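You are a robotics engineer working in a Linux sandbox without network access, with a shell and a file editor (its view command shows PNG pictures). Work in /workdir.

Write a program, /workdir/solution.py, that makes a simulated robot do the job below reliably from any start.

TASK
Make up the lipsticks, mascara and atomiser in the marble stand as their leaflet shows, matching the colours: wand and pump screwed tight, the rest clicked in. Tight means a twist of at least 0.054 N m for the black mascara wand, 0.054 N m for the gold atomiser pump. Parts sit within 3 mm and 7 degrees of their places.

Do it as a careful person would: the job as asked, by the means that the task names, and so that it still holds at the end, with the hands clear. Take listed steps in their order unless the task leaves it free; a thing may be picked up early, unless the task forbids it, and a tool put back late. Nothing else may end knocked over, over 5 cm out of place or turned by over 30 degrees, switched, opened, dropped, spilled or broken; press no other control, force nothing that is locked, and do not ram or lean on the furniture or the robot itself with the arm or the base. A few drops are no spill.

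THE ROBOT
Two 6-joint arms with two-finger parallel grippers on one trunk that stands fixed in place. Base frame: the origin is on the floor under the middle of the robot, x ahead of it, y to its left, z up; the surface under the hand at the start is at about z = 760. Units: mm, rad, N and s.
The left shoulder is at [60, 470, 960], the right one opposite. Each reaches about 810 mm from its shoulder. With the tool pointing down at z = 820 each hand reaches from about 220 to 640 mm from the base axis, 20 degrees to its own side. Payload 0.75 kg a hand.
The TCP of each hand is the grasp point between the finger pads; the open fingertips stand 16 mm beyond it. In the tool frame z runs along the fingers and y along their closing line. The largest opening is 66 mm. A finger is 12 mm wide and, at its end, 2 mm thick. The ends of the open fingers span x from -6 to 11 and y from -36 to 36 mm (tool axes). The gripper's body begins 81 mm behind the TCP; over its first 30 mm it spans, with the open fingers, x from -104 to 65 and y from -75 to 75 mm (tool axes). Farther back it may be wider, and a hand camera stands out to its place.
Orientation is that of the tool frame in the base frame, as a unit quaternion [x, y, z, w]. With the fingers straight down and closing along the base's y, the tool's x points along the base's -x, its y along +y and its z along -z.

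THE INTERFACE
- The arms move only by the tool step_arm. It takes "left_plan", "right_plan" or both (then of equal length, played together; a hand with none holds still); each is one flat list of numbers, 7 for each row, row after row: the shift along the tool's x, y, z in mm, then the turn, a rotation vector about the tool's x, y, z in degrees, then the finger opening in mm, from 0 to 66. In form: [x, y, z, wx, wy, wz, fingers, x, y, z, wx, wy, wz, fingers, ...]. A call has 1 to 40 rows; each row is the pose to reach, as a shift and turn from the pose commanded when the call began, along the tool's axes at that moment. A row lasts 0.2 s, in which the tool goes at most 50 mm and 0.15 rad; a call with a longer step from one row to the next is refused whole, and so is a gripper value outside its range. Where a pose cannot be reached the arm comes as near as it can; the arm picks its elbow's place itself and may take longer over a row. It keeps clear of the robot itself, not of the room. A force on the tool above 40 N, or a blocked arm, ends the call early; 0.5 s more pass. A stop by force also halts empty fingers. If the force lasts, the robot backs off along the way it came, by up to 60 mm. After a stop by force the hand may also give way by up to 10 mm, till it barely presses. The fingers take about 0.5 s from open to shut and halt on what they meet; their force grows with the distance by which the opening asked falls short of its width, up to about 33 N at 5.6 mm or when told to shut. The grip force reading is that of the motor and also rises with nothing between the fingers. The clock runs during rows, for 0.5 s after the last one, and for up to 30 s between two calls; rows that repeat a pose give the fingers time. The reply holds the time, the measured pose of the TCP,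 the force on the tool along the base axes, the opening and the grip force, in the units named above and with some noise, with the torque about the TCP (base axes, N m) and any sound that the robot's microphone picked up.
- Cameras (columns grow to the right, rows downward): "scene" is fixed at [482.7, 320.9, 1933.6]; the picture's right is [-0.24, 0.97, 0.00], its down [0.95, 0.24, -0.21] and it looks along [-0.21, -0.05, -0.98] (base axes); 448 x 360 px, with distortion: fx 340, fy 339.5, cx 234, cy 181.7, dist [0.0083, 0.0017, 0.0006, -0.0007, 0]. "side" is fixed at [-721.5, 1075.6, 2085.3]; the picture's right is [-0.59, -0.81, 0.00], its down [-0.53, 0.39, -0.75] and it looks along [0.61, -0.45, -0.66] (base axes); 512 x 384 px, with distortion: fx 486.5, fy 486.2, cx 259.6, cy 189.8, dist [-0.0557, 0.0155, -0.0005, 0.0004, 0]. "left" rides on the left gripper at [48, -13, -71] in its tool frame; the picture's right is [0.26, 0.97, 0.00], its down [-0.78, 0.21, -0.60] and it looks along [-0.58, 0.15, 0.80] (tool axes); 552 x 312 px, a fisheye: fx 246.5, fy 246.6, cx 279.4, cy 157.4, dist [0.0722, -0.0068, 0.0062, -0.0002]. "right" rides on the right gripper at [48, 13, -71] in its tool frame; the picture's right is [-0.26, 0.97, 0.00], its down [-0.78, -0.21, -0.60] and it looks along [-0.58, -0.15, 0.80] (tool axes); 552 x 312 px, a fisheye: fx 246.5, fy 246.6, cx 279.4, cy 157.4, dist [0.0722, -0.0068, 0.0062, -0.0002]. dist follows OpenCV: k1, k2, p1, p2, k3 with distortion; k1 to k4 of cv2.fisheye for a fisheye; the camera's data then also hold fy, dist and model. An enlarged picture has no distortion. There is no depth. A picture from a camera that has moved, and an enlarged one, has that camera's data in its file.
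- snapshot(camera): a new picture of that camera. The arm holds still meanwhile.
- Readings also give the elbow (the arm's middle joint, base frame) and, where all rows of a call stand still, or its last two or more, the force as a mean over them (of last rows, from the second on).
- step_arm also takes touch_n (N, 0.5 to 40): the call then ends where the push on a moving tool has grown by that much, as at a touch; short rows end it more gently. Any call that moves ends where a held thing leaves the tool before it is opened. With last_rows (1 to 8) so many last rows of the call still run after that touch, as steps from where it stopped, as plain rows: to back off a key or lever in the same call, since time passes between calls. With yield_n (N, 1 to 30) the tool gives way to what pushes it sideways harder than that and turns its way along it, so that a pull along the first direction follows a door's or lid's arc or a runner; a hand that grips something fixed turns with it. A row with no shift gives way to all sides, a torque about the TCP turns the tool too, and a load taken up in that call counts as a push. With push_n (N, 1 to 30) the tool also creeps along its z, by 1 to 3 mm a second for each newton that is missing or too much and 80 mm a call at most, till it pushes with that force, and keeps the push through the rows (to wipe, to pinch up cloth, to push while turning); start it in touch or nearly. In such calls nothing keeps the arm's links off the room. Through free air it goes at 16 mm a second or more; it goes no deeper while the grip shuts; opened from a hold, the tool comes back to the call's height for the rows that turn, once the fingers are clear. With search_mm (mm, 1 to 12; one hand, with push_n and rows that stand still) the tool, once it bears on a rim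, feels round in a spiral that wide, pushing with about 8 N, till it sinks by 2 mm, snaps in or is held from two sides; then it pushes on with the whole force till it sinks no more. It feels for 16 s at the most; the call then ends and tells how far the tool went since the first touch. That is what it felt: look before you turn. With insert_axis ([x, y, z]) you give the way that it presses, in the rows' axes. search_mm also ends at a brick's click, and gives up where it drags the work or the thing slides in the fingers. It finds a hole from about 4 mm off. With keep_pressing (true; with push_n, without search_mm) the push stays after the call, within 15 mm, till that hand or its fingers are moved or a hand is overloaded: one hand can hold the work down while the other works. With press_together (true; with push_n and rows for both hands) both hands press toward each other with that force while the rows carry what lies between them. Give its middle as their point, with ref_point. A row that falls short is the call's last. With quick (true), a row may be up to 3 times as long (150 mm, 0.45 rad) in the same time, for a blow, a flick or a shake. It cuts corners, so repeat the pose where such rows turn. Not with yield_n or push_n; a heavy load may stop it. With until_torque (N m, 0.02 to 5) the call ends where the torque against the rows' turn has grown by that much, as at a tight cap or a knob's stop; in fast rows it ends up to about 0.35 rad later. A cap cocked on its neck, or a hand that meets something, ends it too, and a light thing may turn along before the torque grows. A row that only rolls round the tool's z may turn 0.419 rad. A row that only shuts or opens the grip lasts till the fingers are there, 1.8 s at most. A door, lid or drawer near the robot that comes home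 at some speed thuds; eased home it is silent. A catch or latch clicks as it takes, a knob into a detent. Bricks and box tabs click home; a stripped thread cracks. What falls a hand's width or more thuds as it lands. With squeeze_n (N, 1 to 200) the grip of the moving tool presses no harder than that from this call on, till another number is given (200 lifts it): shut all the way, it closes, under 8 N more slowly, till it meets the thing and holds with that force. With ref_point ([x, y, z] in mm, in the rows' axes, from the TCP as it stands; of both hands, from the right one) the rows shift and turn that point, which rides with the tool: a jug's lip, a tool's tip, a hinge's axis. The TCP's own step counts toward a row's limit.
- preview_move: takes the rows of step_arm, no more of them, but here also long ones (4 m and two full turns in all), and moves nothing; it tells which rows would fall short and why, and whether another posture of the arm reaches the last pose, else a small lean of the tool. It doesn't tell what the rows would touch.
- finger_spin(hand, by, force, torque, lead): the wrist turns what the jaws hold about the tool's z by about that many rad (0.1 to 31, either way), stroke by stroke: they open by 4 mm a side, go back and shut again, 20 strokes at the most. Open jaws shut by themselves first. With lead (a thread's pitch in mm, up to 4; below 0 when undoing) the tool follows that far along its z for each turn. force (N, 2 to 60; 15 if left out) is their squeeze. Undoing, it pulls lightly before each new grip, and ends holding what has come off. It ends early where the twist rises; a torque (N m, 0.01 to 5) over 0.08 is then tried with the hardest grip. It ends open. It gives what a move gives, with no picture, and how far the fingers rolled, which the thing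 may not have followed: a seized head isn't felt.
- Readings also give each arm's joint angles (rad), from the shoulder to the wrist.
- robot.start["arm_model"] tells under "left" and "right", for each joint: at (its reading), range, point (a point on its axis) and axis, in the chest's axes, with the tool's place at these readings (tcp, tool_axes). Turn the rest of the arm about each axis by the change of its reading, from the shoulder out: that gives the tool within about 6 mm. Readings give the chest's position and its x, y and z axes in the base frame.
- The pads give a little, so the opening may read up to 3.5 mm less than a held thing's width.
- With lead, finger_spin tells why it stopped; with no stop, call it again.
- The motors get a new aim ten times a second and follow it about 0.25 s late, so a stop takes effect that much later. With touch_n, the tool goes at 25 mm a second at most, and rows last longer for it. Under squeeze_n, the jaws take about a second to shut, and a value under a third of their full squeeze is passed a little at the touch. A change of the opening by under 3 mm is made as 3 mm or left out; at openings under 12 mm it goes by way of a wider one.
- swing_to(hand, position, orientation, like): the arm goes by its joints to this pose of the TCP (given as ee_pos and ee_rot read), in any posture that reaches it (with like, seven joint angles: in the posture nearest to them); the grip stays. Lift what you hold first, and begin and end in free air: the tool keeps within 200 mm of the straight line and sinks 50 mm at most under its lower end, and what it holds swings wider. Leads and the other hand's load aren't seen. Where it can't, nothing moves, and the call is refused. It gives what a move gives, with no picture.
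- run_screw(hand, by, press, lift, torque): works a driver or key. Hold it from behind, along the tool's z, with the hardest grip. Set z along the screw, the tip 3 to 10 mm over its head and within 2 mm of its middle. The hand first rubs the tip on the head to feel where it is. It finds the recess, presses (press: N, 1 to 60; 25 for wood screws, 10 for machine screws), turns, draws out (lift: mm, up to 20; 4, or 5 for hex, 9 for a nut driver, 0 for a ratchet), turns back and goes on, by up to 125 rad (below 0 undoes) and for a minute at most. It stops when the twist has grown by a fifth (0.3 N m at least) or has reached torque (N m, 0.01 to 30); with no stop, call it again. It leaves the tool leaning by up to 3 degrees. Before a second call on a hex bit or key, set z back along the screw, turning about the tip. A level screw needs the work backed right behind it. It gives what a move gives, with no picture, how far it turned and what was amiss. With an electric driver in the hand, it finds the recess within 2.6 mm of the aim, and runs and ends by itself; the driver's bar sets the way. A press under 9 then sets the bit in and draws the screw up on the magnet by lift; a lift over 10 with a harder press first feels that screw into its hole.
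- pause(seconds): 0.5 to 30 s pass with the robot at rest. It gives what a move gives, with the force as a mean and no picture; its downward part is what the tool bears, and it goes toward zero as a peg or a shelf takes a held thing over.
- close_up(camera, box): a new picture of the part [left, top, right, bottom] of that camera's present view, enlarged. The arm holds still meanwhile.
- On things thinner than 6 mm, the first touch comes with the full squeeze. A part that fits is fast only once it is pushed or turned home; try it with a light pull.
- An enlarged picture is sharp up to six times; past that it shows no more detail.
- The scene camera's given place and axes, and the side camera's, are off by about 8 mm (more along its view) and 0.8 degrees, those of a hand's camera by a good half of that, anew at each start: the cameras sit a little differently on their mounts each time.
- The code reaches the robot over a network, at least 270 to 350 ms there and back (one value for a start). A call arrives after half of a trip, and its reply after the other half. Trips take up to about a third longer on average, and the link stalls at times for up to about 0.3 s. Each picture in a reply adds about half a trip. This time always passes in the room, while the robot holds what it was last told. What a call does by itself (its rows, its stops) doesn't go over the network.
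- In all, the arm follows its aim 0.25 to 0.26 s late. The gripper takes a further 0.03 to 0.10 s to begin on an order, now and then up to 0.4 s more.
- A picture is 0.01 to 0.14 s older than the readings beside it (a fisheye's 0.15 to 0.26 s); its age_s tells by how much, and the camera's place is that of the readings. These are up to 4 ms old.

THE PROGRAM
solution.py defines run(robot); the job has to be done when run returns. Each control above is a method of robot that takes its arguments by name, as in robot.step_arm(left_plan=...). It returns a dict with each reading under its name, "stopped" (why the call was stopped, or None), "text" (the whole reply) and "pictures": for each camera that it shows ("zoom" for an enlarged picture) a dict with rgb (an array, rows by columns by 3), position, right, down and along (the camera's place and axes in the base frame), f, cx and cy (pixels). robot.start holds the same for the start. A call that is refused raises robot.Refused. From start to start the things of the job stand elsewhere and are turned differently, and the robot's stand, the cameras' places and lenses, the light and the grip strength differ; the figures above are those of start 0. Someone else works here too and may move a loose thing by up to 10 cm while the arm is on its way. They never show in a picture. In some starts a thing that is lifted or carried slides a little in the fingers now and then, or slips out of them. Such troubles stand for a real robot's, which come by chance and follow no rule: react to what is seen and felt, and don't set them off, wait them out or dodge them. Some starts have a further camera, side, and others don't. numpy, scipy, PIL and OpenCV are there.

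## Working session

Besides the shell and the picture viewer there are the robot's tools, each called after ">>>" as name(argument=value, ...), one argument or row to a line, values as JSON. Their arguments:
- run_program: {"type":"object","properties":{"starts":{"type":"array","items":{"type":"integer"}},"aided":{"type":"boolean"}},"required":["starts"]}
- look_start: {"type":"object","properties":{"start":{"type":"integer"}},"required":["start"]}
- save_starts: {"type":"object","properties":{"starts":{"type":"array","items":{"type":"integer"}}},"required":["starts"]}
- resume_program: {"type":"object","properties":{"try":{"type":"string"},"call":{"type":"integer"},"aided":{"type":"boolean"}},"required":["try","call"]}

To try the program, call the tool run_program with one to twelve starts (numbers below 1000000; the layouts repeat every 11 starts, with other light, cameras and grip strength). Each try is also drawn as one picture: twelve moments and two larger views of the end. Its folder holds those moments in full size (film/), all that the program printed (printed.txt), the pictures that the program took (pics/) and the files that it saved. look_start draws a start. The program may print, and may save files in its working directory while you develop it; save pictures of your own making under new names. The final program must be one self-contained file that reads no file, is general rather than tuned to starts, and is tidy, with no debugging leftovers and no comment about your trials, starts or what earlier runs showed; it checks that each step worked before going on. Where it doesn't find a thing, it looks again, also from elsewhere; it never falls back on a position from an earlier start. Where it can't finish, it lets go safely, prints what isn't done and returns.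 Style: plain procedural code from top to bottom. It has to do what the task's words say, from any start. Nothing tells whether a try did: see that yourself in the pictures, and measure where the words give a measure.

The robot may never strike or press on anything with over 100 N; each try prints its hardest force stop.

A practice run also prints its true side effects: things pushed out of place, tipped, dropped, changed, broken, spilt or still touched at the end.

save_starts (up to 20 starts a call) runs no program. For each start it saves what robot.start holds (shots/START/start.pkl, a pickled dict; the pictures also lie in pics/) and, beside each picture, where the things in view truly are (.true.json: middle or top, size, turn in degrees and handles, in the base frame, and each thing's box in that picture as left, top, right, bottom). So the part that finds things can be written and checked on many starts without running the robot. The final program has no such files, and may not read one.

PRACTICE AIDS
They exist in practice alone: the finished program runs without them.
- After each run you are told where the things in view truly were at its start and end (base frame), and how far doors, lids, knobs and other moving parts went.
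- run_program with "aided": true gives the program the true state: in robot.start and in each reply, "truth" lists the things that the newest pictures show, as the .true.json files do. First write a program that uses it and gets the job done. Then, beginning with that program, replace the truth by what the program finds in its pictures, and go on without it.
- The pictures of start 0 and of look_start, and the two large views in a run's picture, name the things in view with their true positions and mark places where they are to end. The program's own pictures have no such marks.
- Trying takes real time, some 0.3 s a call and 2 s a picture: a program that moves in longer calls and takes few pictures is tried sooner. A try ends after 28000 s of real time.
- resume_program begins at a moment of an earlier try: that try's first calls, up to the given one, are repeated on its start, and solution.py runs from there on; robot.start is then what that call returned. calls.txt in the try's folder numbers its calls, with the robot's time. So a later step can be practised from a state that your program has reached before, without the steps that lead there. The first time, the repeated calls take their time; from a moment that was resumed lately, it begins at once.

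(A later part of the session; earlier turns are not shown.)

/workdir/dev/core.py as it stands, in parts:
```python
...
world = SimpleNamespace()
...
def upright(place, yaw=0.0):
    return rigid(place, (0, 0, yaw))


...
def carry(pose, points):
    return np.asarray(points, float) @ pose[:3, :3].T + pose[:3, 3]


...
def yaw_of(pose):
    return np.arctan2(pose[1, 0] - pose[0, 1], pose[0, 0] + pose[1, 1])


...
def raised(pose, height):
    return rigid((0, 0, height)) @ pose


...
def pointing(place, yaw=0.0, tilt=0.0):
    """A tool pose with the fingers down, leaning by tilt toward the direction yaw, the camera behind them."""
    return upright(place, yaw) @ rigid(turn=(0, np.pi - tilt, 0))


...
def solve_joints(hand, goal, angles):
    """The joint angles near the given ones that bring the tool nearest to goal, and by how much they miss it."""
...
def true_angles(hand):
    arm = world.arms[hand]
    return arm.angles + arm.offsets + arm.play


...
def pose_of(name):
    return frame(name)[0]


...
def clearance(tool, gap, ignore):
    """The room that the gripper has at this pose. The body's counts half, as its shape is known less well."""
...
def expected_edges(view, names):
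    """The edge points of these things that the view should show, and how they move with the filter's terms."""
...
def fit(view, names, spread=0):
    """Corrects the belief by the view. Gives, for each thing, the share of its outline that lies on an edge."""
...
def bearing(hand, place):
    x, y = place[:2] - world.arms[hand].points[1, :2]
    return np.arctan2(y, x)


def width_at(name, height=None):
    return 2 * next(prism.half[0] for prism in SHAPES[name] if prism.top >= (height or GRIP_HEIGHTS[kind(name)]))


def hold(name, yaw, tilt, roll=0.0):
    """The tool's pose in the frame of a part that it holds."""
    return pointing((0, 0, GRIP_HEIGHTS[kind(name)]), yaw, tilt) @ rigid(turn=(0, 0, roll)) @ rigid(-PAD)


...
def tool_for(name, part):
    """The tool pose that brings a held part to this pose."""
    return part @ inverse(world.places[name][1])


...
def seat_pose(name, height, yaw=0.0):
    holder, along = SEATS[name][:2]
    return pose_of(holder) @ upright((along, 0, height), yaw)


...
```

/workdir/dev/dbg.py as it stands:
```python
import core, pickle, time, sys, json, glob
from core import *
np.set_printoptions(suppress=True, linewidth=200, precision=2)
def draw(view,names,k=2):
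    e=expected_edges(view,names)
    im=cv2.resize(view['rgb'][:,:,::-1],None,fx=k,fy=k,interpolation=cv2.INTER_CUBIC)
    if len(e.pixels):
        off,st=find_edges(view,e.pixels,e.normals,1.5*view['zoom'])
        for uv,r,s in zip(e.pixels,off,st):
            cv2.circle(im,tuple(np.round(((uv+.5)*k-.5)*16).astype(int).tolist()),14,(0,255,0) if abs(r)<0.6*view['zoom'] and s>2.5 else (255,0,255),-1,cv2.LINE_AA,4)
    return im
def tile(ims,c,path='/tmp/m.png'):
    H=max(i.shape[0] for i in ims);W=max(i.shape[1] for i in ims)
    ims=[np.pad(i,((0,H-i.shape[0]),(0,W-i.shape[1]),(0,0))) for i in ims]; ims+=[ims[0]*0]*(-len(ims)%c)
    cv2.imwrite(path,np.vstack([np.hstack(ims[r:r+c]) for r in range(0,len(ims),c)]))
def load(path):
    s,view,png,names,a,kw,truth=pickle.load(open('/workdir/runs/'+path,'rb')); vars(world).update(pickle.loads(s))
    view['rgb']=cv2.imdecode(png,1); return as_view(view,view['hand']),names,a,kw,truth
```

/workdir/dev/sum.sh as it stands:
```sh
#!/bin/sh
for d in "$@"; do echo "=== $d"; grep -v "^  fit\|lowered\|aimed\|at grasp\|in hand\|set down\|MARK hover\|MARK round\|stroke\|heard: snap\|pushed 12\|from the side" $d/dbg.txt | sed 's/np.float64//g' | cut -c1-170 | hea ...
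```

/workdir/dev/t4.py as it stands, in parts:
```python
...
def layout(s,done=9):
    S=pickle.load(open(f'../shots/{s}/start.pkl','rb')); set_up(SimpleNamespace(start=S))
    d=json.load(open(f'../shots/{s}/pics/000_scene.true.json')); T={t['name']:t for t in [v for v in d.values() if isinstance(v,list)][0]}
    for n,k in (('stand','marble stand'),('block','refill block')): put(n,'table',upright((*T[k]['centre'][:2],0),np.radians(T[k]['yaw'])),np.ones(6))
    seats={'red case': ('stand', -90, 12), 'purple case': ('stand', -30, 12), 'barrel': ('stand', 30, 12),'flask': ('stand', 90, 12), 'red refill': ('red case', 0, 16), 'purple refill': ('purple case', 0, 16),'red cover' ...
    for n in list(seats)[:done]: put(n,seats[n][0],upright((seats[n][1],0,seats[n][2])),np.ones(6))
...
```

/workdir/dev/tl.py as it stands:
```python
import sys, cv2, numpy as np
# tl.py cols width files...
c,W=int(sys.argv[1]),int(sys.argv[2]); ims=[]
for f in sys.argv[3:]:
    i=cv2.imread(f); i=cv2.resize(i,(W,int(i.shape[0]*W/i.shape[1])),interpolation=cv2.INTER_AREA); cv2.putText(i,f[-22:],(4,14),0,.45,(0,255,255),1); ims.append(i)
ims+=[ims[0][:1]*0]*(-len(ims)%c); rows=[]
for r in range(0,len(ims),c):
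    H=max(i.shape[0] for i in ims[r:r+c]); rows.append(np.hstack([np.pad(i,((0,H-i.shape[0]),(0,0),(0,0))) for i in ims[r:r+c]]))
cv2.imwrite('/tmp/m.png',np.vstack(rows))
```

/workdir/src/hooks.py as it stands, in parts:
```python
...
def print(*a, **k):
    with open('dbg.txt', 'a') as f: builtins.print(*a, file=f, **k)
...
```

View /workdir/start0/pics/000_scene.png

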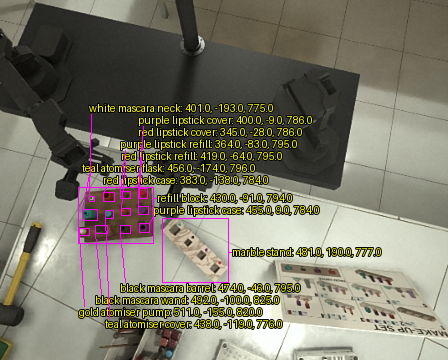

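```bash
cd /workdir/dev; cat > t13.py <<'E'
from t4 import *
import core
for s in range(11):
    layout(s,0); out=[]
    for along in (-90,-30,30,90):
        p=carry(pose_of('stand'),(along,0,0)); r=np.linalg.norm(p[:2]-world.arms['left'].points[1,:2])
        e=[]
        for z in (860,900,935,960):
            a,m=solve_joints('left',pointing((*p[:2],z),-.3),np.array([.6,.3,1.3,0,1.4,0])); e.append(round(a[2],2) if m<.5 else -1)
        out.append(f'{p[0]:.0f},{p[1]:.0f} r{r:.0f} '+' '.join('%.2f'%x for x in e))
    print(s,'%4.0f'%np.degrees(yaw_of(pose_of('stand'))),' | '.join(out), pose_of('block')[:2,3], np.degrees(yaw_of(pose_of('block'))).round())
print(world.arms['left'].points, world.arms['left'].limits)
E
python3 t13.py
```

```text
0 -119 525,269 r506 1.30 1.24 1.17 1.11 | 496,216 r504 1.31 1.25 1.18 1.12 | 466,164 r509 1.28 1.22 1.15 1.09 | 437,111 r521 1.21 1.14 1.07 1.00 [430. -91.] -71.0
1  -68 388,249 r395 1.86 1.81 1.75 1.70 | 411,194 r446 1.63 1.57 1.51 1.46 | 433,138 r499 1.34 1.28 1.21 1.15 | 456,83 r554 0.96 0.88 0.78 0.67 [ 409. -100.] -82.0
2  -71 433,305 r407 1.81 1.76 1.70 1.64 | 452,248 r450 1.61 1.55 1.49 1.44 | 472,192 r497 1.36 1.30 1.23 1.17 | 491,135 r546 1.02 0.95 0.85 0.76 [432. -81.] -101.0
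3  -93 470,277 r453 1.59 1.54 1.48 1.42 | 467,217 r479 1.46 1.40 1.34 1.28 | 463,157 r511 1.27 1.21 1.14 1.07 | 460,97 r547 1.01 0.94 0.84 0.75 [431. -91.] -104.0
4  -83 447,260 r440 1.66 1.60 1.54 1.49 | 454,201 r477 1.47 1.41 1.35 1.29 | 462,141 r519 1.22 1.16 1.08 1.01 | 469,82 r564 0.86 0.77 0.65 0.51 [379. -93.] -94.0
5 -112 508,246 r500 1.33 1.28 1.21 1.15 | 485,191 r509 1.28 1.22 1.15 1.09 | 463,135 r524 1.19 1.12 1.04 0.97 | 440,80 r545 1.03 0.96 0.86 0.78 [ 414. -104.] -78.0
6 -108 513,264 r498 1.35 1.29 1.22 1.16 | 494,207 r508 1.29 1.23 1.16 1.09 | 476,149 r525 1.18 1.11 1.03 0.96 | 457,92 r548 1.00 0.93 0.83 0.74 [408. -94.] -104.0
7 -105 498,263 r485 1.43 1.37 1.30 1.25 | 483,205 r499 1.34 1.29 1.22 1.16 | 467,147 r520 1.21 1.15 1.07 1.01 | 452,89 r546 1.02 0.94 0.85 0.76 [383. -83.] -85.0
8  -66 445,255 r441 1.65 1.60 1.54 1.49 | 470,200 r491 1.39 1.34 1.27 1.21 | 494,146 r542 1.05 0.98 0.89 0.81 | 519,91 r595 0.37 -1.00 -1.00 -1.00 [405. -85.] -87.0
9 -117 478,260 r467 1.52 1.46 1.40 1.35 | 451,207 r471 1.50 1.45 1.38 1.33 | 423,153 r482 1.44 1.39 1.32 1.26 | 396,100 r500 1.34 1.28 1.21 1.15 [425. -88.] -78.0
10  -92 440,270 r429 1.71 1.65 1.59 1.54 | 438,210 r459 1.56 1.51 1.45 1.39 | 436,150 r494 1.37 1.32 1.25 1.19 | 434,90 r533 1.12 1.05 0.97 0.89 [409. -98.] -88.0
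[[  60.1  470.   912. ]
 [  60.1  470.   960. ]
 [ 138.4  372.9 1239.2]
 [ 263.8  217.2 1233.2]
 [ 326.6  139.4 1230.2]
 [ 325.1  141.2 1125.5]] [[-3.05  3.05]
 [-1.82  1.22]
 [ 0.03  3.11]
 [-3.05  3.05]
 [-1.83  2.2 ]
 [-3.05  3.05]]
```

```bash
cd /workdir/runs; grep -n "MARK mishap neck call 505" -B6 -A40 033_start10/dbg.txt | cut -c1-150 | head -70; grep -n "aimed pump" -B30 -A30 033_start12/dbg.txt | cut -c1-170 | tail -75
```

```text
307-  fit 187 #500 right z1.0 neck(1) all 0.67 own 0.67 B -1.00 S -1.00 moved [ 0.05  1.45 -0.03] [ 0.01 -0.01  0.01]
308-  fit 188 #503 left z1.0 barrel(13) all 0.77 own 0.75 B 0.87 S 0.86 moved [-0.56 -0.77  0.23] [-0.09  0.06 -0.14]
309-  fit 189 #503 left z1.0 neck(1) all 0.67 own 0.67 B -1.00 S -1.00 moved [ 0.7   0.47 -0.02] [ 0.   -0.    0.04]
310-  fit 190 #505 left z1.0 barrel(13) all 0.73 own 0.00 B 0.81 S 0.94 moved [0.09 0.04 0.41] [-0.02 -0.03  0.05]
311-  fit 191 #505 left z1.0 neck(1) all 0.00 own 0.00 B -1.00 S -1.00 moved [-0.5   0.38 -0.  ] [ 0. -0. -0.]
312-Trouble: the neck is not where it was
313:== MARK mishap neck call 505
314-  fit 192 #513 right z1.0 pump(4) all 0.87 own 0.81 B 0.88 S -1.00 moved [0.09 1.72 0.49] [0.05 0.11 0.16]
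315-  fit 193 #516 left z1.0 barrel(9) all 0.75 own 0.79 B -1.00 S 0.89 moved [-0.33  0.28 -0.31] [-0.04  0.05 -0.05]
316-  fit 194 #518 left z1.0 barrel(13) all 0.73 own 0.00 B 0.83 S 0.86 moved [ 0.66  0.29 -0.39] [0.1  0.   0.05]
317-  fit 195 #518 left z1.0 neck(1) all 0.34 own 0.34 B -1.00 S -1.00 moved [0.05 0.09 0.5 ] [-0.03  0.05  0.  ]
318-  fit 196 #518 left z1.0 neck(1) all 0.00 own 0.00 B -1.00 S -1.00 moved [-0. -0.  0.] [ 0. -0.  0.]
319-  fit 197 #518 left z1.0 neck(1) all 0.49 own 0.49 B -1.00 S -1.00 moved [-0.07 -0.03 -0.99] [ 0.19  0.21 -0.  ]
320-  fit 198 #518 left z1.0 neck(1) all 0.35 own 0.35 B -1.00 S -1.00 moved [ 0.01  0.43 -0.97] [2.38 0.01 0.  ]
321-  fit 199 #518 left z1.0 neck(1) all 0.47 own 0.47 B -1.00 S -1.00 moved [ 0.02 -1.75 -0.78] [-11.39  -0.1   -0.03]
322-  fit 200 #518 left z1.0 neck(1) all 0.26 own 0.26 B -1.00 S -1.00 moved [ 1.2   0.97 -0.02] [-0.02  0.    0.08]
323-  fit 201 #518 left z1.0 neck(1) all 0.37 own 0.37 B -1.00 S -1.00 moved [-0.18 -0.68 -0.01] [-0.01  0.01 -0.13]
324-  fit 202 #518 left z1.0 neck(1) all 0.24 own 0.24 B -1.00 S -1.00 moved [-0.72  0.94 -0.  ] [-0.02  0.01 -0.06]
325-  fit 203 #519 left z1.8 neck(1) all 0.58 own 0.58 B -1.00 S -1.00 moved [-0.04  0.4   4.14] [-0.36  0.48  0.  ]
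326-  candidate table [209.97  53.38 767.4 ] 1.6 0.49 0.58
327-  fit 204 #520 left z1.9 neck(1) all 0.57 own 0.57 B -1.00 S -1.00 moved [ 0.02  1.83 -0.18] [-0.43 -0.46  0.  ]
328-  candidate table [218.06 124.77 767.4 ] 1.6 0.47 0.57
329-  fit 205 #521 left z2.0 neck(1) all 0.35 own 0.35 B -1.00 S -1.00 moved [-0.19  3.28  0.  ] [-0.01 -0.04  0.06]
330-  candidate table [318.66 169.5  769.99] 0.0 0.37 0.35
331-  fit 206 #524 left z1.0 neck(14) all 0.59 own 0.19 B 0.92 S 0.00 moved [ 0.51 -0.44  0.44] [-0.03 -0.07 -0.02]
332-  fit 207 #525 left z2.6 neck(1) all 0.12 own 0.12 B -1.00 S -1.00 moved [-0.04  0.3  -2.14] [-0.51  0.01 -0.  ]
333-  end 1 0.12 72 -19.8
334-  fit 208 #525 left z2.6 neck(1) all 0.13 own 0.13 B -1.00 S -1.00 moved [-0.06  0.33  2.68] [ 1.97  0.06 -0.02]
335-  end -1 0.13 69 -1.2
336-found neck table [209.91  53.19 767.4 ] [-1.   -0.    0.01] [([328.0, 165.0, 767.0], 90)]
337-Trouble: the neck lies out of reach
338-== MARK mishap neck call 525
339-  fit 209 #534 right z1.0 pump(4) all 0.89 own 0.82 B 0.90 S -1.00 moved [-0.02  0.08 -0.12] [-0.02  0.02  0.05]
340-  fit 210 #537 left z1.0 barrel(9) all 0.74 own 0.73 B -1.00 S 0.89 moved [-0.84 -0.15  0.02] [-0.08  0.02 -0.  ]
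341-  fit 211 #539 left z1.0 barrel(13) all 0.75 own 0.00 B 0.96 S 0.82 moved [1.26 0.07 0.32] [ 0.12 -0.05  0.07]
342-  fit 212 #539 left z1.0 neck(1) all 0.00 own 0.00 B -1.00 S -1.00 moved [0. 0. 0.] [-0. -0.  0.]
343-  fit 213 #539 left z1.0 neck(1) all 0.00 own 0.00 B -1.00 S -1.00 moved [0. 0. 0.] [-0. -0. -0.]
344-  fit 214 #539 left z1.0 neck(1) all 0.34 own 0.34 B -1.00 S -1.00 moved [0.03 0.91 0.58] [3.4  0.03 0.  ]
345-  fit 215 #539 left z1.0 neck(1) all 0.41 own 0.41 B -1.00 S -1.00 moved [0.05 0.23 2.66] [ 7.57 -0.08  0.02]
346-  fit 216 #539 left z1.0 neck(1) all 0.36 own 0.36 B -1.00 S -1.00 moved [ 0.05 -3.43  0.47] [-3.47 -0.04 -0.03]
347-  fit 217 #539 left z1.0 neck(1) all 0.24 own 0.24 B -1.00 S -1.00 moved [-1.1  -0.71  0.04] [-0.   -0.    0.02]
348-  fit 218 #539 left z1.0 neck(1) all 0.16 own 0.16 B -1.00 S -1.00 moved [ 1.08 -0.26 -0.  ] [ 0.02 -0.03  0.  ]
349-  fit 219 #539 left z1.0 neck(1) all 0.26 own 0.26 B -1.00 S -1.00 moved [-0.07 -1.01  0.1 ] [ 0.01  0.03 -0.13]
350-  fit 220 #540 left z2.0 neck(1) all 0.32 own 0.32 B -1.00 S -1.00 moved [-0.03 -2.4  -0.58] [-6.29  0.08  0.03]
351-  candidate table [303.28  -8.31 767.41] 1.6 0.41 0.32
352-  fit 221 #541 left z2.1 neck(1) all 0.29 own 0.29 B -1.00 S -1.00 moved [ 0.04 -3.46  0.23] [-8.8  -0.11 -0.1 ]
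353-  candidate table [207.27  45.47 767.4 ] 1.6 0.36 0.29
443-== MARK done wand True call 725
444-transfer pump right 35.0
445-  fit 251 #729 right z1.0 pump(14) all 0.62 own 0.51 B 0.65 S 0.00 moved [-0.01 -1.54 -0.67] [-0.06 -0.11  0.06]
446-  fit 252 #731 right z1.0 pump(14) all 0.68 own 0.55 B 0.74 S 0.00 moved [0.02 0.05 0.07] [ 0.07 -0.02 -0.01]
447-  fit 253 #733 right z1.0 pump(14) all 0.62 own 0.43 B 0.71 S 0.00 moved [0.17 0.08 0.14] [ 0.08 -0.03  0.02]
448-at grasp [ 0.63  0.03  0.78 -0.    0.01 -0.  ]
449-  fit 254 #739 right z1.6 pump(1) all 0.61 own 0.61 B -1.00 S -1.00 moved [ 0.4  -1.52  1.42] [-1.21 -0.55  0.05]
450-in hand [-28.39  -0.81  51.78] 19.3
451-  fit 255 #742 right z1.6 pump(1) all 0.67 own 0.67 B -1.00 S -1.00 moved [-0.03 -0.37 -0.07] [-0.34  0.04 -0.02]
452-  fit 256 #743 right z1.0 pump(14) all 0.69 own 0.40 B 0.91 S 0.08 moved [-0.07 -0.05 -0.03] [-0.05  0.06 -0.03]
453-set down [-0.89 -1.04 -1.35 -0.01  0.    0.  ]
454-  fit 257 #748 right z1.0 wand(13) all 0.71 own 0.74 B 0.91 S 0.44 moved [ 0.63 -0.19 -0.49] [ 0.1   0.08 -0.19]
455-  fit 258 #748 right z1.0 pump(1) all 0.56 own 0.56 B -1.00 S -1.00 moved [-0.16 -0.44 -2.06] [ 1.71 -0.63  0.02]
456-pick up pump right 55.0 0.82
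457-  fit 259 #751 right z1.0 wand(13) all 0.81 own 0.67 B 0.80 S 0.93 moved [ 0.57 -0.33  0.35] [ 0.   -0.03 -0.06]
458-  fit 260 #751 right z1.0 pump(1) all 0.47 own 0.58 B -1.00 S -1.00 moved [0.19 0.53 2.35] [ 0.07 -0.03 -0.  ]
459-  fit 261 #753 right z1.0 wand(13) all 0.72 own 0.81 B 0.89 S 0.82 moved [-0.01  0.33  0.96] [ 0.03 -0.06 -0.01]
460-  fit 262 #753 right z1.0 pump(1) all 0.59 own 0.59 B -1.00 S -1.00 moved [ 0.07  0.22 -1.28] [ 0.7  -0.26  0.04]
461-  fit 263 #755 right z1.0 pump(14) all 0.52 own 0.54 B 0.83 S 0.64 moved [-0.2   0.13 -0.  ] [-0.04  0.03  0.  ]
462-at grasp [ 0.12  1.05  0.55  0.   -0.01 -0.  ]
463-  fit 264 #762 right z1.6 pump(1) all 0.54 own 0.54 B -1.00 S -1.00 moved [-0.23 -3.56  0.2 ] [-1.81  0.92  0.07]
464-in hand [-42.49  -1.43  38.55] 19.8
465-  fit 265 #767 right z1.6 pump(1) all 0.54 own 0.54 B -1.00 S -1.00 moved [1.09 1.19 0.4 ] [ 1.45 -1.1   0.04]
466-  fit 266 #768 right z1.0 pump(14) all 0.59 own 0.51 B 0.25 S 0.67 moved [ 0.04  0.02 -0.15] [ 0.02 -0.12 -0.  ]
467-  fit 267 #770 right z1.0 pump(14) all 0.59 own 0.45 B 0.79 S 0.55 moved [-0.03  0.   -0.05] [-0.   -0.01  0.02]
468-  fit 268 #772 left z1.0 stand(13) all 0.78 own 0.91 B 0.89 S 0.91 moved [-0.96 -0.77 -0.6 ] [-0.06  0.07 -0.03]
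469-  fit 269 #773 left z1.5 pump(1) all 0.66 own 0.66 B -1.00 S -1.00 moved [-2.23  0.3   0.22] [ 0.27  1.19 -0.01]
470-== MARK hover pump call 773
471-  fit 270 #775 left z1.9 pump(14) all 0.75 own 0.67 B 0.63 S 0.89 moved [-0.21  0.11 -0.16] [-0.13  0.12  0.11]
472-  fit 271 #776 right z1.6 pump(14) all 0.55 own 0.45 B 0.00 S 0.58 moved [ 0.49 -0.73 -0.33] [-0.76  0.02 -0.05]
473:  aimed pump [ 0.22  0.62 65.6 ] 0.1
474-  lowered [ 0.31 -0.31 56.83]
475-  lowered [ 0.99  0.34 49.21]
476-  lowered [ 1.54 -0.3  42.76]
477-  lowered [ 1.55 -0.82 35.16]
478-  lowered [ 1.21 -1.27 26.31]
479-  lowered [ 1.38 -0.61 19.17]
480-  lowered [ 2.38 -0.04 18.41]
481-  fit 272 #789 left z1.9 pump(14) all 0.77 own 0.86 B 0.93 S 0.90 moved [-0.61 -0.11  0.28] [0.   0.06 0.06]
482-  fit 273 #790 right z1.6 pump(14) all 0.62 own 0.49 B 0.00 S 0.81 moved [ 0.4  -0.03 -0.24] [-0.04 -0.26  0.01]
483:  aimed pump [ 1.01 -0.04 21.1 ] 0.3
484-  lowered [ 2.53 -1.6  18.22]
485-  fit 274 #793 left z1.9 pump(14) all 0.81 own 0.96 B 0.93 S 0.93 moved [-0.17 -0.01  0.14] [-0.01  0.06 -0.  ]
486-  fit 275 #794 right z1.6 pump(14) all 0.65 own 0.57 B 0.00 S 0.88 moved [ 0.61  0.01 -0.16] [-0.   -0.55 -0.02]
487:  aimed pump [-0.63 -2.59 20.37] 0.9
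488-  lowered [ 0.75  0.79 18.3 ]
489-Traceback (most recent call last):
490-  File "solution.py", line 1672, in run
491-    try: experiment(Proxy(robot))
492-         ~~~~~~~~~~^^^^^^^^^^^^^^
493-  File "solution.py", line 1676, in experiment
494-    _run(robot)
495-    ~~~~^^^^^^^
496-  File "solution.py", line 1599, in run
497-    make_up(name)
498-    ~~~~~~~^^^^^^
499-  File "solution.py", line 1669, in make_up
500-    DBG.current = name; _make_up(name)
501-                        ~~~~~~~~^^^^^^
502-  File "solution.py", line 1575, in make_up
503-    if not attempt(advance, name):
504-           ~~~~~~~^^^^^^^^^^^^^^^
505-  File "solution.py", line 1562, in attempt
506-    step(*arguments)
507-    ~~~~^^^^^^^^^^^^
508-  File "solution.py", line 1394, in advance
509-    deliver(holder, name)
510-    ~~~~~~~^^^^^^^^^^^^^^
511-  File "solution.py", line 1383, in deliver
512-    thread_in(hand, name, ends)
513-    ~~~~~~~~~^^^^^^^^^^^^^^^^^^
514-  File "solution.py", line 1318, in thread_in
515-    lower(hand, name, yaw, look)
516-    ~~~~~^^^^^^^^^^^^^^^^^^^^^^^
517-  File "solution.py", line 1190, in lower
```

```bash
cd /workdir/runs; tail -22 033_start12/dbg.txt | cut -c1-170; ls 033_start12/fits | tail -3; python3 ../dev/tl.py 2 800 033_start10/fits/191.jpg 033_start10/fits/194.jpg 033_start10/fits/205.jpg 033_start10/fits/211.jpg; python3 -c "import numpy, scipy, cv2; print(numpy.__version__, scipy.__version__, cv2.__version__)"
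```

```text
    look()
    ~~~~^^
  File "solution.py", line 1309, in look
    observe(other, name, carry(pose_of(name), (0, 0, 25)), spread=4, half=70)
    ~~~~~~~^^^^^^^^^^^^^^^^^^^^^^^^^^^^^^^^^^^^^^^^^^^^^^^^^^^^^^^^^^^^^^^^^^
  File "solution.py", line 892, in observe
    shares = fit(view, [*(other for other in scenery() if other != name), name], spread)
  File "solution.py", line 1645, in fit
    s = _fit(view, names, *a, **kw)
  File "solution.py", line 500, in fit
    total = search_edges(view, names, spread) if spread else np.zeros(TERMS)
            ~~~~~~~~~~~~^^^^^^^^^^^^^^^^^^^^^
  File "solution.py", line 486, in search_edges
    _, sizes, modes = np.linalg.svd(moves.reshape(-1, TERMS) @ root / np.sqrt(len(pixels)), full_matrices=False)
                      ~~~~~~~~~~~~~^^^^^^^^^^^^^^^^^^^^^^^^^^^^^^^^^^^^^^^^^^^^^^^^^^^^^^^^^^^^^^^^^^^^^^^^^^^^^
    u, s, vh = gufunc(a, signature=signature)
               ~~~~~~^^^^^^^^^^^^^^^^^^^^^^^^
    raise LinAlgError("SVD did not converge")
numpy.linalg.LinAlgError: SVD did not converge

275.jpg
275.pkl
276.pkl
2.3.5 1.16.1 4.12.0
```

View /tmp/m.png

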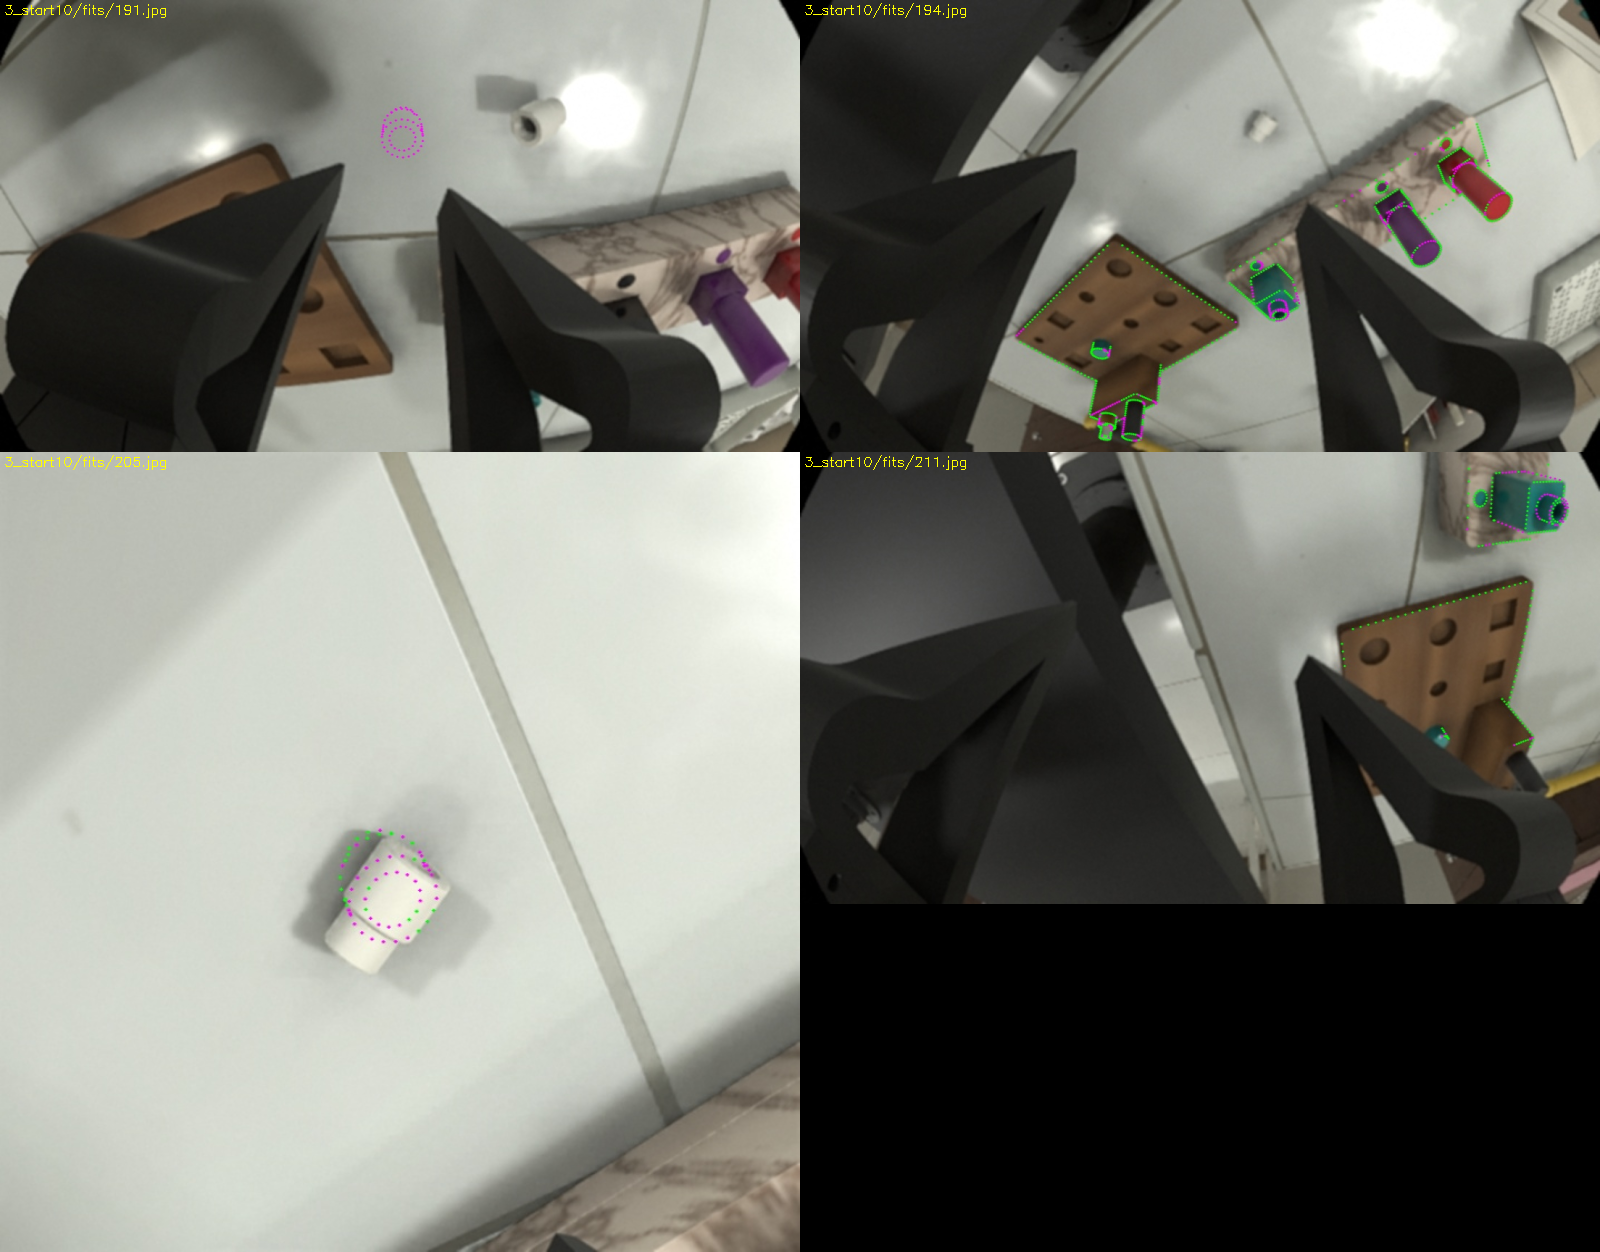

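```bash
cd /workdir/dev; cat > t14.py <<'E'
from dbg import *
view,names,a,kw,truth=load('033_start12/fits/276.pkl')
e=expected_edges(view,names); print(np.isfinite(e.moves).all(), np.isfinite(world.cov).all(), np.linalg.eigvalsh(world.cov)[[0,-1]])
try: print(fit(view,names,*a,**kw)['all'])
except Exception as x: print(repr(x))
view,names,a,kw,truth=load('033_start12/fits/255.pkl')
view,names,a,kw,truth=load('033_start12/fits/254.pkl'); fit(view,names,*a,**kw)
name='pump';hand='right';held=tool_for(name,np.eye(4)); part=seat_pose(name,8); print(held, part[:3,3])
for h in (held,hold(name,0,np.radians(35),np.pi)):
  for swerve in np.radians(np.arange(-45, 46, 7.5)):
    x, y = (part @ h)[:2, 2]; yaw = bearing(hand, part[:3, 3]) + swerve - np.arctan2(y, x); tool = part @ upright((0, 0, 0), yaw) @ h
    low,m=solve_joints(hand,tool,true_angles(hand)); high,m2=solve_joints(hand,raised(tool,80),low)
    print(np.degrees(swerve).round(), low, high, round(m,1), round(m2,1), clearance(tool,width_at(name)+14,[name]).round(1))
E
python3 t14.py; cd ../runs; for r in 029_start6 029_start7 031_start9 033_start8 033_start10 033_start12 033_start14; do echo $r; awk '/aimed (wand|pump)/{p=1} /seated|Trouble/{if(p)print; p=0} p&&/aimed|lowered/{printf "%s |", $0}' $r/dbg.txt | sed 's/lowered//g; s/  */ /g; s/np.float64//g' | cut -c1-900; done
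```

```text
True True [0.  1.1]
LinAlgError('SVD did not converge')
[[-0.77  0.32 -0.55  7.  ]
 [ 0.25  0.95  0.2  -2.78]
 [ 0.59  0.02 -0.81 58.57]
 [ 0.    0.    0.    1.  ]] [464.27  79.56 780.35]
-45.0 [ 1.08  1.2   0.42 -0.54  1.17  4.16] [ 1.08  1.29 -0.03 -0.49  1.48  3.98] 0.0 7.1 2.7
-38.0 [ 1.07  1.08  0.66 -0.52  0.99  4.08] [ 1.07  1.04  0.46 -0.46  1.2   3.96] 0.0 0.0 3.2
-30.0 [ 1.04  1.01  0.79 -0.47  0.86  3.96] [ 1.04  0.94  0.65 -0.41  1.05  3.85] 0.0 0.0 3.1
-22.0 [ 1.02  0.96  0.88 -0.4   0.76  3.8 ] [ 1.02  0.88  0.76 -0.34  0.95  3.7 ] 0.0 0.0 2.8
-15.0 [ 0.99  0.93  0.94 -0.3   0.68  3.6 ] [ 0.99  0.85  0.83 -0.24  0.87  3.53] 0.0 0.0 2.2
-7.0 [ 0.97  0.92  0.98 -0.16  0.63  3.36] [ 0.97  0.83  0.87 -0.13  0.82  3.32] 0.0 0.0 1.8
0.0 [0.94 0.91 0.99 0.   0.61 3.1 ] [0.94 0.82 0.89 0.   0.81 3.1 ] 0.0 0.0 1.4
7.0 [0.91 0.92 0.98 0.16 0.63 2.84] [0.91 0.83 0.87 0.13 0.82 2.89] 0.0 0.0 1.3
15.0 [0.88 0.93 0.94 0.3  0.68 2.61] [0.88 0.85 0.83 0.25 0.87 2.68] 0.0 0.0 1.3
22.0 [0.85 0.96 0.88 0.41 0.76 2.41] [0.85 0.88 0.77 0.34 0.95 2.5 ] 0.0 0.0 1.4
30.0 [0.83 1.01 0.8  0.48 0.87 2.25] [0.83 0.94 0.66 0.42 1.05 2.36] 0.0 0.0 1.6
38.0 [0.81 1.08 0.66 0.52 0.99 2.12] [0.81 1.04 0.47 0.47 1.2  2.25] 0.0 0.0 2.4
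45.0 [0.79 1.19 0.43 0.54 1.17 2.05] [ 0.79  1.29 -0.03  0.49  1.48  2.23] 0.0 7.0 2.9
-45.0 [ 1.08  1.23  0.34 -0.51  1.22  4.16] [ 1.08  1.09  0.36 -0.48  1.32  4.1 ] 0.0 11.0 3.3
-38.0 [ 1.06  1.09  0.62 -0.49  1.03  4.09] [ 1.06  1.08  0.36 -0.44  1.26  3.96] 0.0 0.0 4.0
-30.0 [ 1.04  1.02  0.76 -0.44  0.9   3.97] [ 1.04  0.96  0.6  -0.39  1.1   3.86] 0.0 0.0 4.0
-22.0 [ 1.02  0.97  0.85 -0.37  0.8   3.81] [ 1.02  0.9   0.72 -0.32  0.99  3.72] 0.0 0.0 4.0
-15.0 [ 0.99  0.94  0.91 -0.27  0.72  3.61] [ 0.99  0.86  0.79 -0.23  0.91  3.55] 0.0 0.0 4.0
-7.0 [ 0.96  0.92  0.95 -0.15  0.67  3.39] [ 0.96  0.84  0.83 -0.12  0.87  3.35] 0.0 0.0 4.0
0.0 [0.94 0.92 0.96 0.   0.65 3.14] [0.94 0.84 0.84 0.   0.85 3.14] 0.0 0.0 4.0
7.0 [0.91 0.92 0.95 0.15 0.67 2.9 ] [0.91 0.84 0.83 0.12 0.87 2.93] 0.0 0.0 4.0
15.0 [0.88 0.94 0.91 0.28 0.72 2.67] [0.88 0.86 0.79 0.23 0.91 2.74] 0.0 0.0 4.0
22.0 [0.85 0.97 0.85 0.38 0.8  2.47] [0.85 0.9  0.72 0.32 0.99 2.56] 0.0 0.0 4.0
30.0 [0.83 1.02 0.76 0.45 0.9  2.31] [0.83 0.96 0.6  0.39 1.09 2.42] 0.0 0.0 4.0
38.0 [0.81 1.09 0.62 0.49 1.03 2.19] [0.81 1.08 0.37 0.44 1.26 2.32] 0.0 0.0 4.0
45.0 [0.79 1.23 0.35 0.51 1.22 2.12] [0.79 1.07 0.39 0.49 1.31 2.18] 0.0 10.3 4.0
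029_start6
 aimed wand [-0.04 -0.16 22.34] 0.3 | [ 0.03 0.86 14.91] | [0.96 1.78 6.15] | [ 0.98 2.06 -2.38] | [ 0.62 1.6 -10.67] | [ 0.45 1.88 -19.58] | [ 0.9 1.46 -27.78] | [ 0.49 1.38 -33.45] |seated wand [ 0.07 -0.01 -32.86] [(0.75), (0.71)] [([476.0, 149.0, 835.0], 0)]
029_start7
031_start9
 aimed pump [-0.43 -0.4 64.1 ] 0.3 | [-0.09 0.44 58.25] | [-0.23 0.46 50.25] | [-0.61 0.41 43.09] | [-0.63 1.19 36.63] | [-1.07 1.43 30.65] | [-1.05 0.66 22.94] | [-1.49 1.16 15.07] |seated pump [ 0.04 0.13 15.42] [(0.63), (0.63)] [([396.0, 100.0, 823.0], 0)]
033_start8
 aimed wand [-0.6 0.27 23.34] 0.2 | [ 1.06 0.83 13.9 ] | [ 2.12 -0.24 4.26] | [ 2.38 0.36 -5.35] | [ 2.54 -2.18 -12.83] | [ 1.66 1.69 -24.08] | [ 2.02 -2.59 -27.94] | aimed wand [ 1.56 -0.08 -24.16] 0.2 | [ 1.76 -1.36 -31.84] |seated wand [ 0.01 0.12 -32.95] 0.0 [(0.78), (0.63)] [([494.0, 146.0, 835.0], 0)]
033_start10
 aimed pump [ 0.42 -0.23 64.88] 0.2 | [ 0.69 0. 57.52] | [ 3.7 0.02 53.02] | aimed pump [ 1.39 0.66 60.71] 0.1 | [ 1.38 -0.56 49.98] | [ 1.82 0.14 45.58] | aimed pump [ 0.74 -2.2 48.22] 0.8 | [ 0.78 -0.16 42.98] | [ 0.66 -0.21 35.72] | [ 1.89 0.7 29.23] | [ 2. 0.79 22.87] | [ 2.79 1.42 18.16] | [ 2.83 1.62 18.16] | aimed pump [-0.84 -1.65 18.05] 1.1 | [ 2.95 2.25 20.91] | aimed pump [ 2.87 -0.32 27.52] 0.7 | [-1.27 -0.27 17.72] | [ 0. -0.5 13.86] |seated pump [-0.09 -0.4 14.87] 1.0 [(0.67), (0.64)] [([435.0, 90.0, 823.0], 0)]
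033_start12
 aimed wand [-0.36 0.02 22.06] 0.2 | [-0.06 0.97 18.22] | aimed wand [-0.27 -0.23 19.88] 0.3 | [-0.26 -1.7 10.35] | [ 1.36 -1.44 2.41] | [ 1.69 -2.98 -7.24] | [ 0.92 -2.89 -16.87] | [ 2.54 -1.66 -25.42] | [ 2.14 1.29 -27.73] | aimed wand [ -0. -0.93 -27.27] 0.2 | [ 1.57 1.94 -26.92] | aimed wand [ -0.51 1.33 -23.13] 0.8 | [ -0.69 -0.27 -29.18] | aimed wand [ -0.76 0.62 -24.63] 0.5 | [ 3.09 0.1 -27.19] | aimed wand [ -0.61 -0.57 -22.36] 0.4 | [ 2.23 0.2 -26.38] | aimed wand [ 0.58 -2.01 -20.9 ] 0.5 | [ 3.79 2.34 -20.98] | aimed wand [ 0.3 1.95 -12.44] 0.6 | [ 5.07 3.55 -13.79] | aimed wand [ 3.76 2.92 -2. ] 1.9 | [ 1.39 -0.73 -12.91] | aimed wand [-0.7 0.02 -7.18] 0.3 | [ -0.58 -0.98 -15.11] |Trouble: the wand does not go in
 aimed wand [-0.38 0.51 22.82] 0.3 | [-0.47 -2.26 11.96] | [-1.77 -2.5 -1.57] | [ -1.46 -3.52 -16.46] | [ -0.64 -3.71 -27.06] | [ 2.93 1.36 -27.42] | aimed wand [ -1.02 -0.57 -28.22] 0.1 | [ 0.99 -1.23 -30.99] | [ 0.74 -1.14 -33.24] |seated wand [ 0.1 -0.11 -32.19] 0.0 [(0.67), (0.6)] [([433.0, 139.0, 835.0], 0)]
 aimed pump [ 0.22 0.62 65.6 ] 0.1 | [ 0.31 -0.31 56.83] | [ 0.99 0.34 49.21] | [ 1.54 -0.3 42.76] | [ 1.55 -0.82 35.16] | [ 1.21 -1.27 26.31] | [ 1.38 -0.61 19.17] | [ 2.38 -0.04 18.41] | aimed pump [ 1.01 -0.04 21.1 ] 0.3 | [ 2.53 -1.6 18.22] | aimed pump [-0.63 -2.59 20.37] 0.9 | [ 0.75 0.79 18.3 ] |
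033_start14
 aimed wand [-0.24 -0.04 22.44] 0.6 | [ 0.1 0.16 15.63] | [0.65 0.25 6.94] | [ 1.01 1.07 -1.89] | [ 0.76 1.34 -11.04] | [ 0.06 1.25 -20.57] | [ 1.06 1.08 -27.76] | [ 2.75 1.12 -28.08] | aimed wand [ -0.2 0.47 -23.78] 0.7 | [ 2.47 0.23 -28.16] | aimed wand [ 0.06 0.17 -23.11] 0.4 | [ -0.23 -0.3 -33.83] |seated wand [ -0.14 0.15 -33.16] 0.0 [(0.86), (0.83)] [([464.0, 158.0, 835.0], 0)]
 aimed pump [ 0.34 -0.36 66.01] 0.4 | [ 0.64 -0.12 57.74] | [ 0.75 0.05 49.78] | [ 0.46 -0.29 42.17] | [ 0.5 -0.08 32.43] | [-0.31 -0.07 23.34] | [-0.26 0.11 14.66] |seated pump [-0.3 -0.37 14.92] 1.0 [(0.65), (0.62)] [([461.0, 98.0, 823.0], 0)]
```

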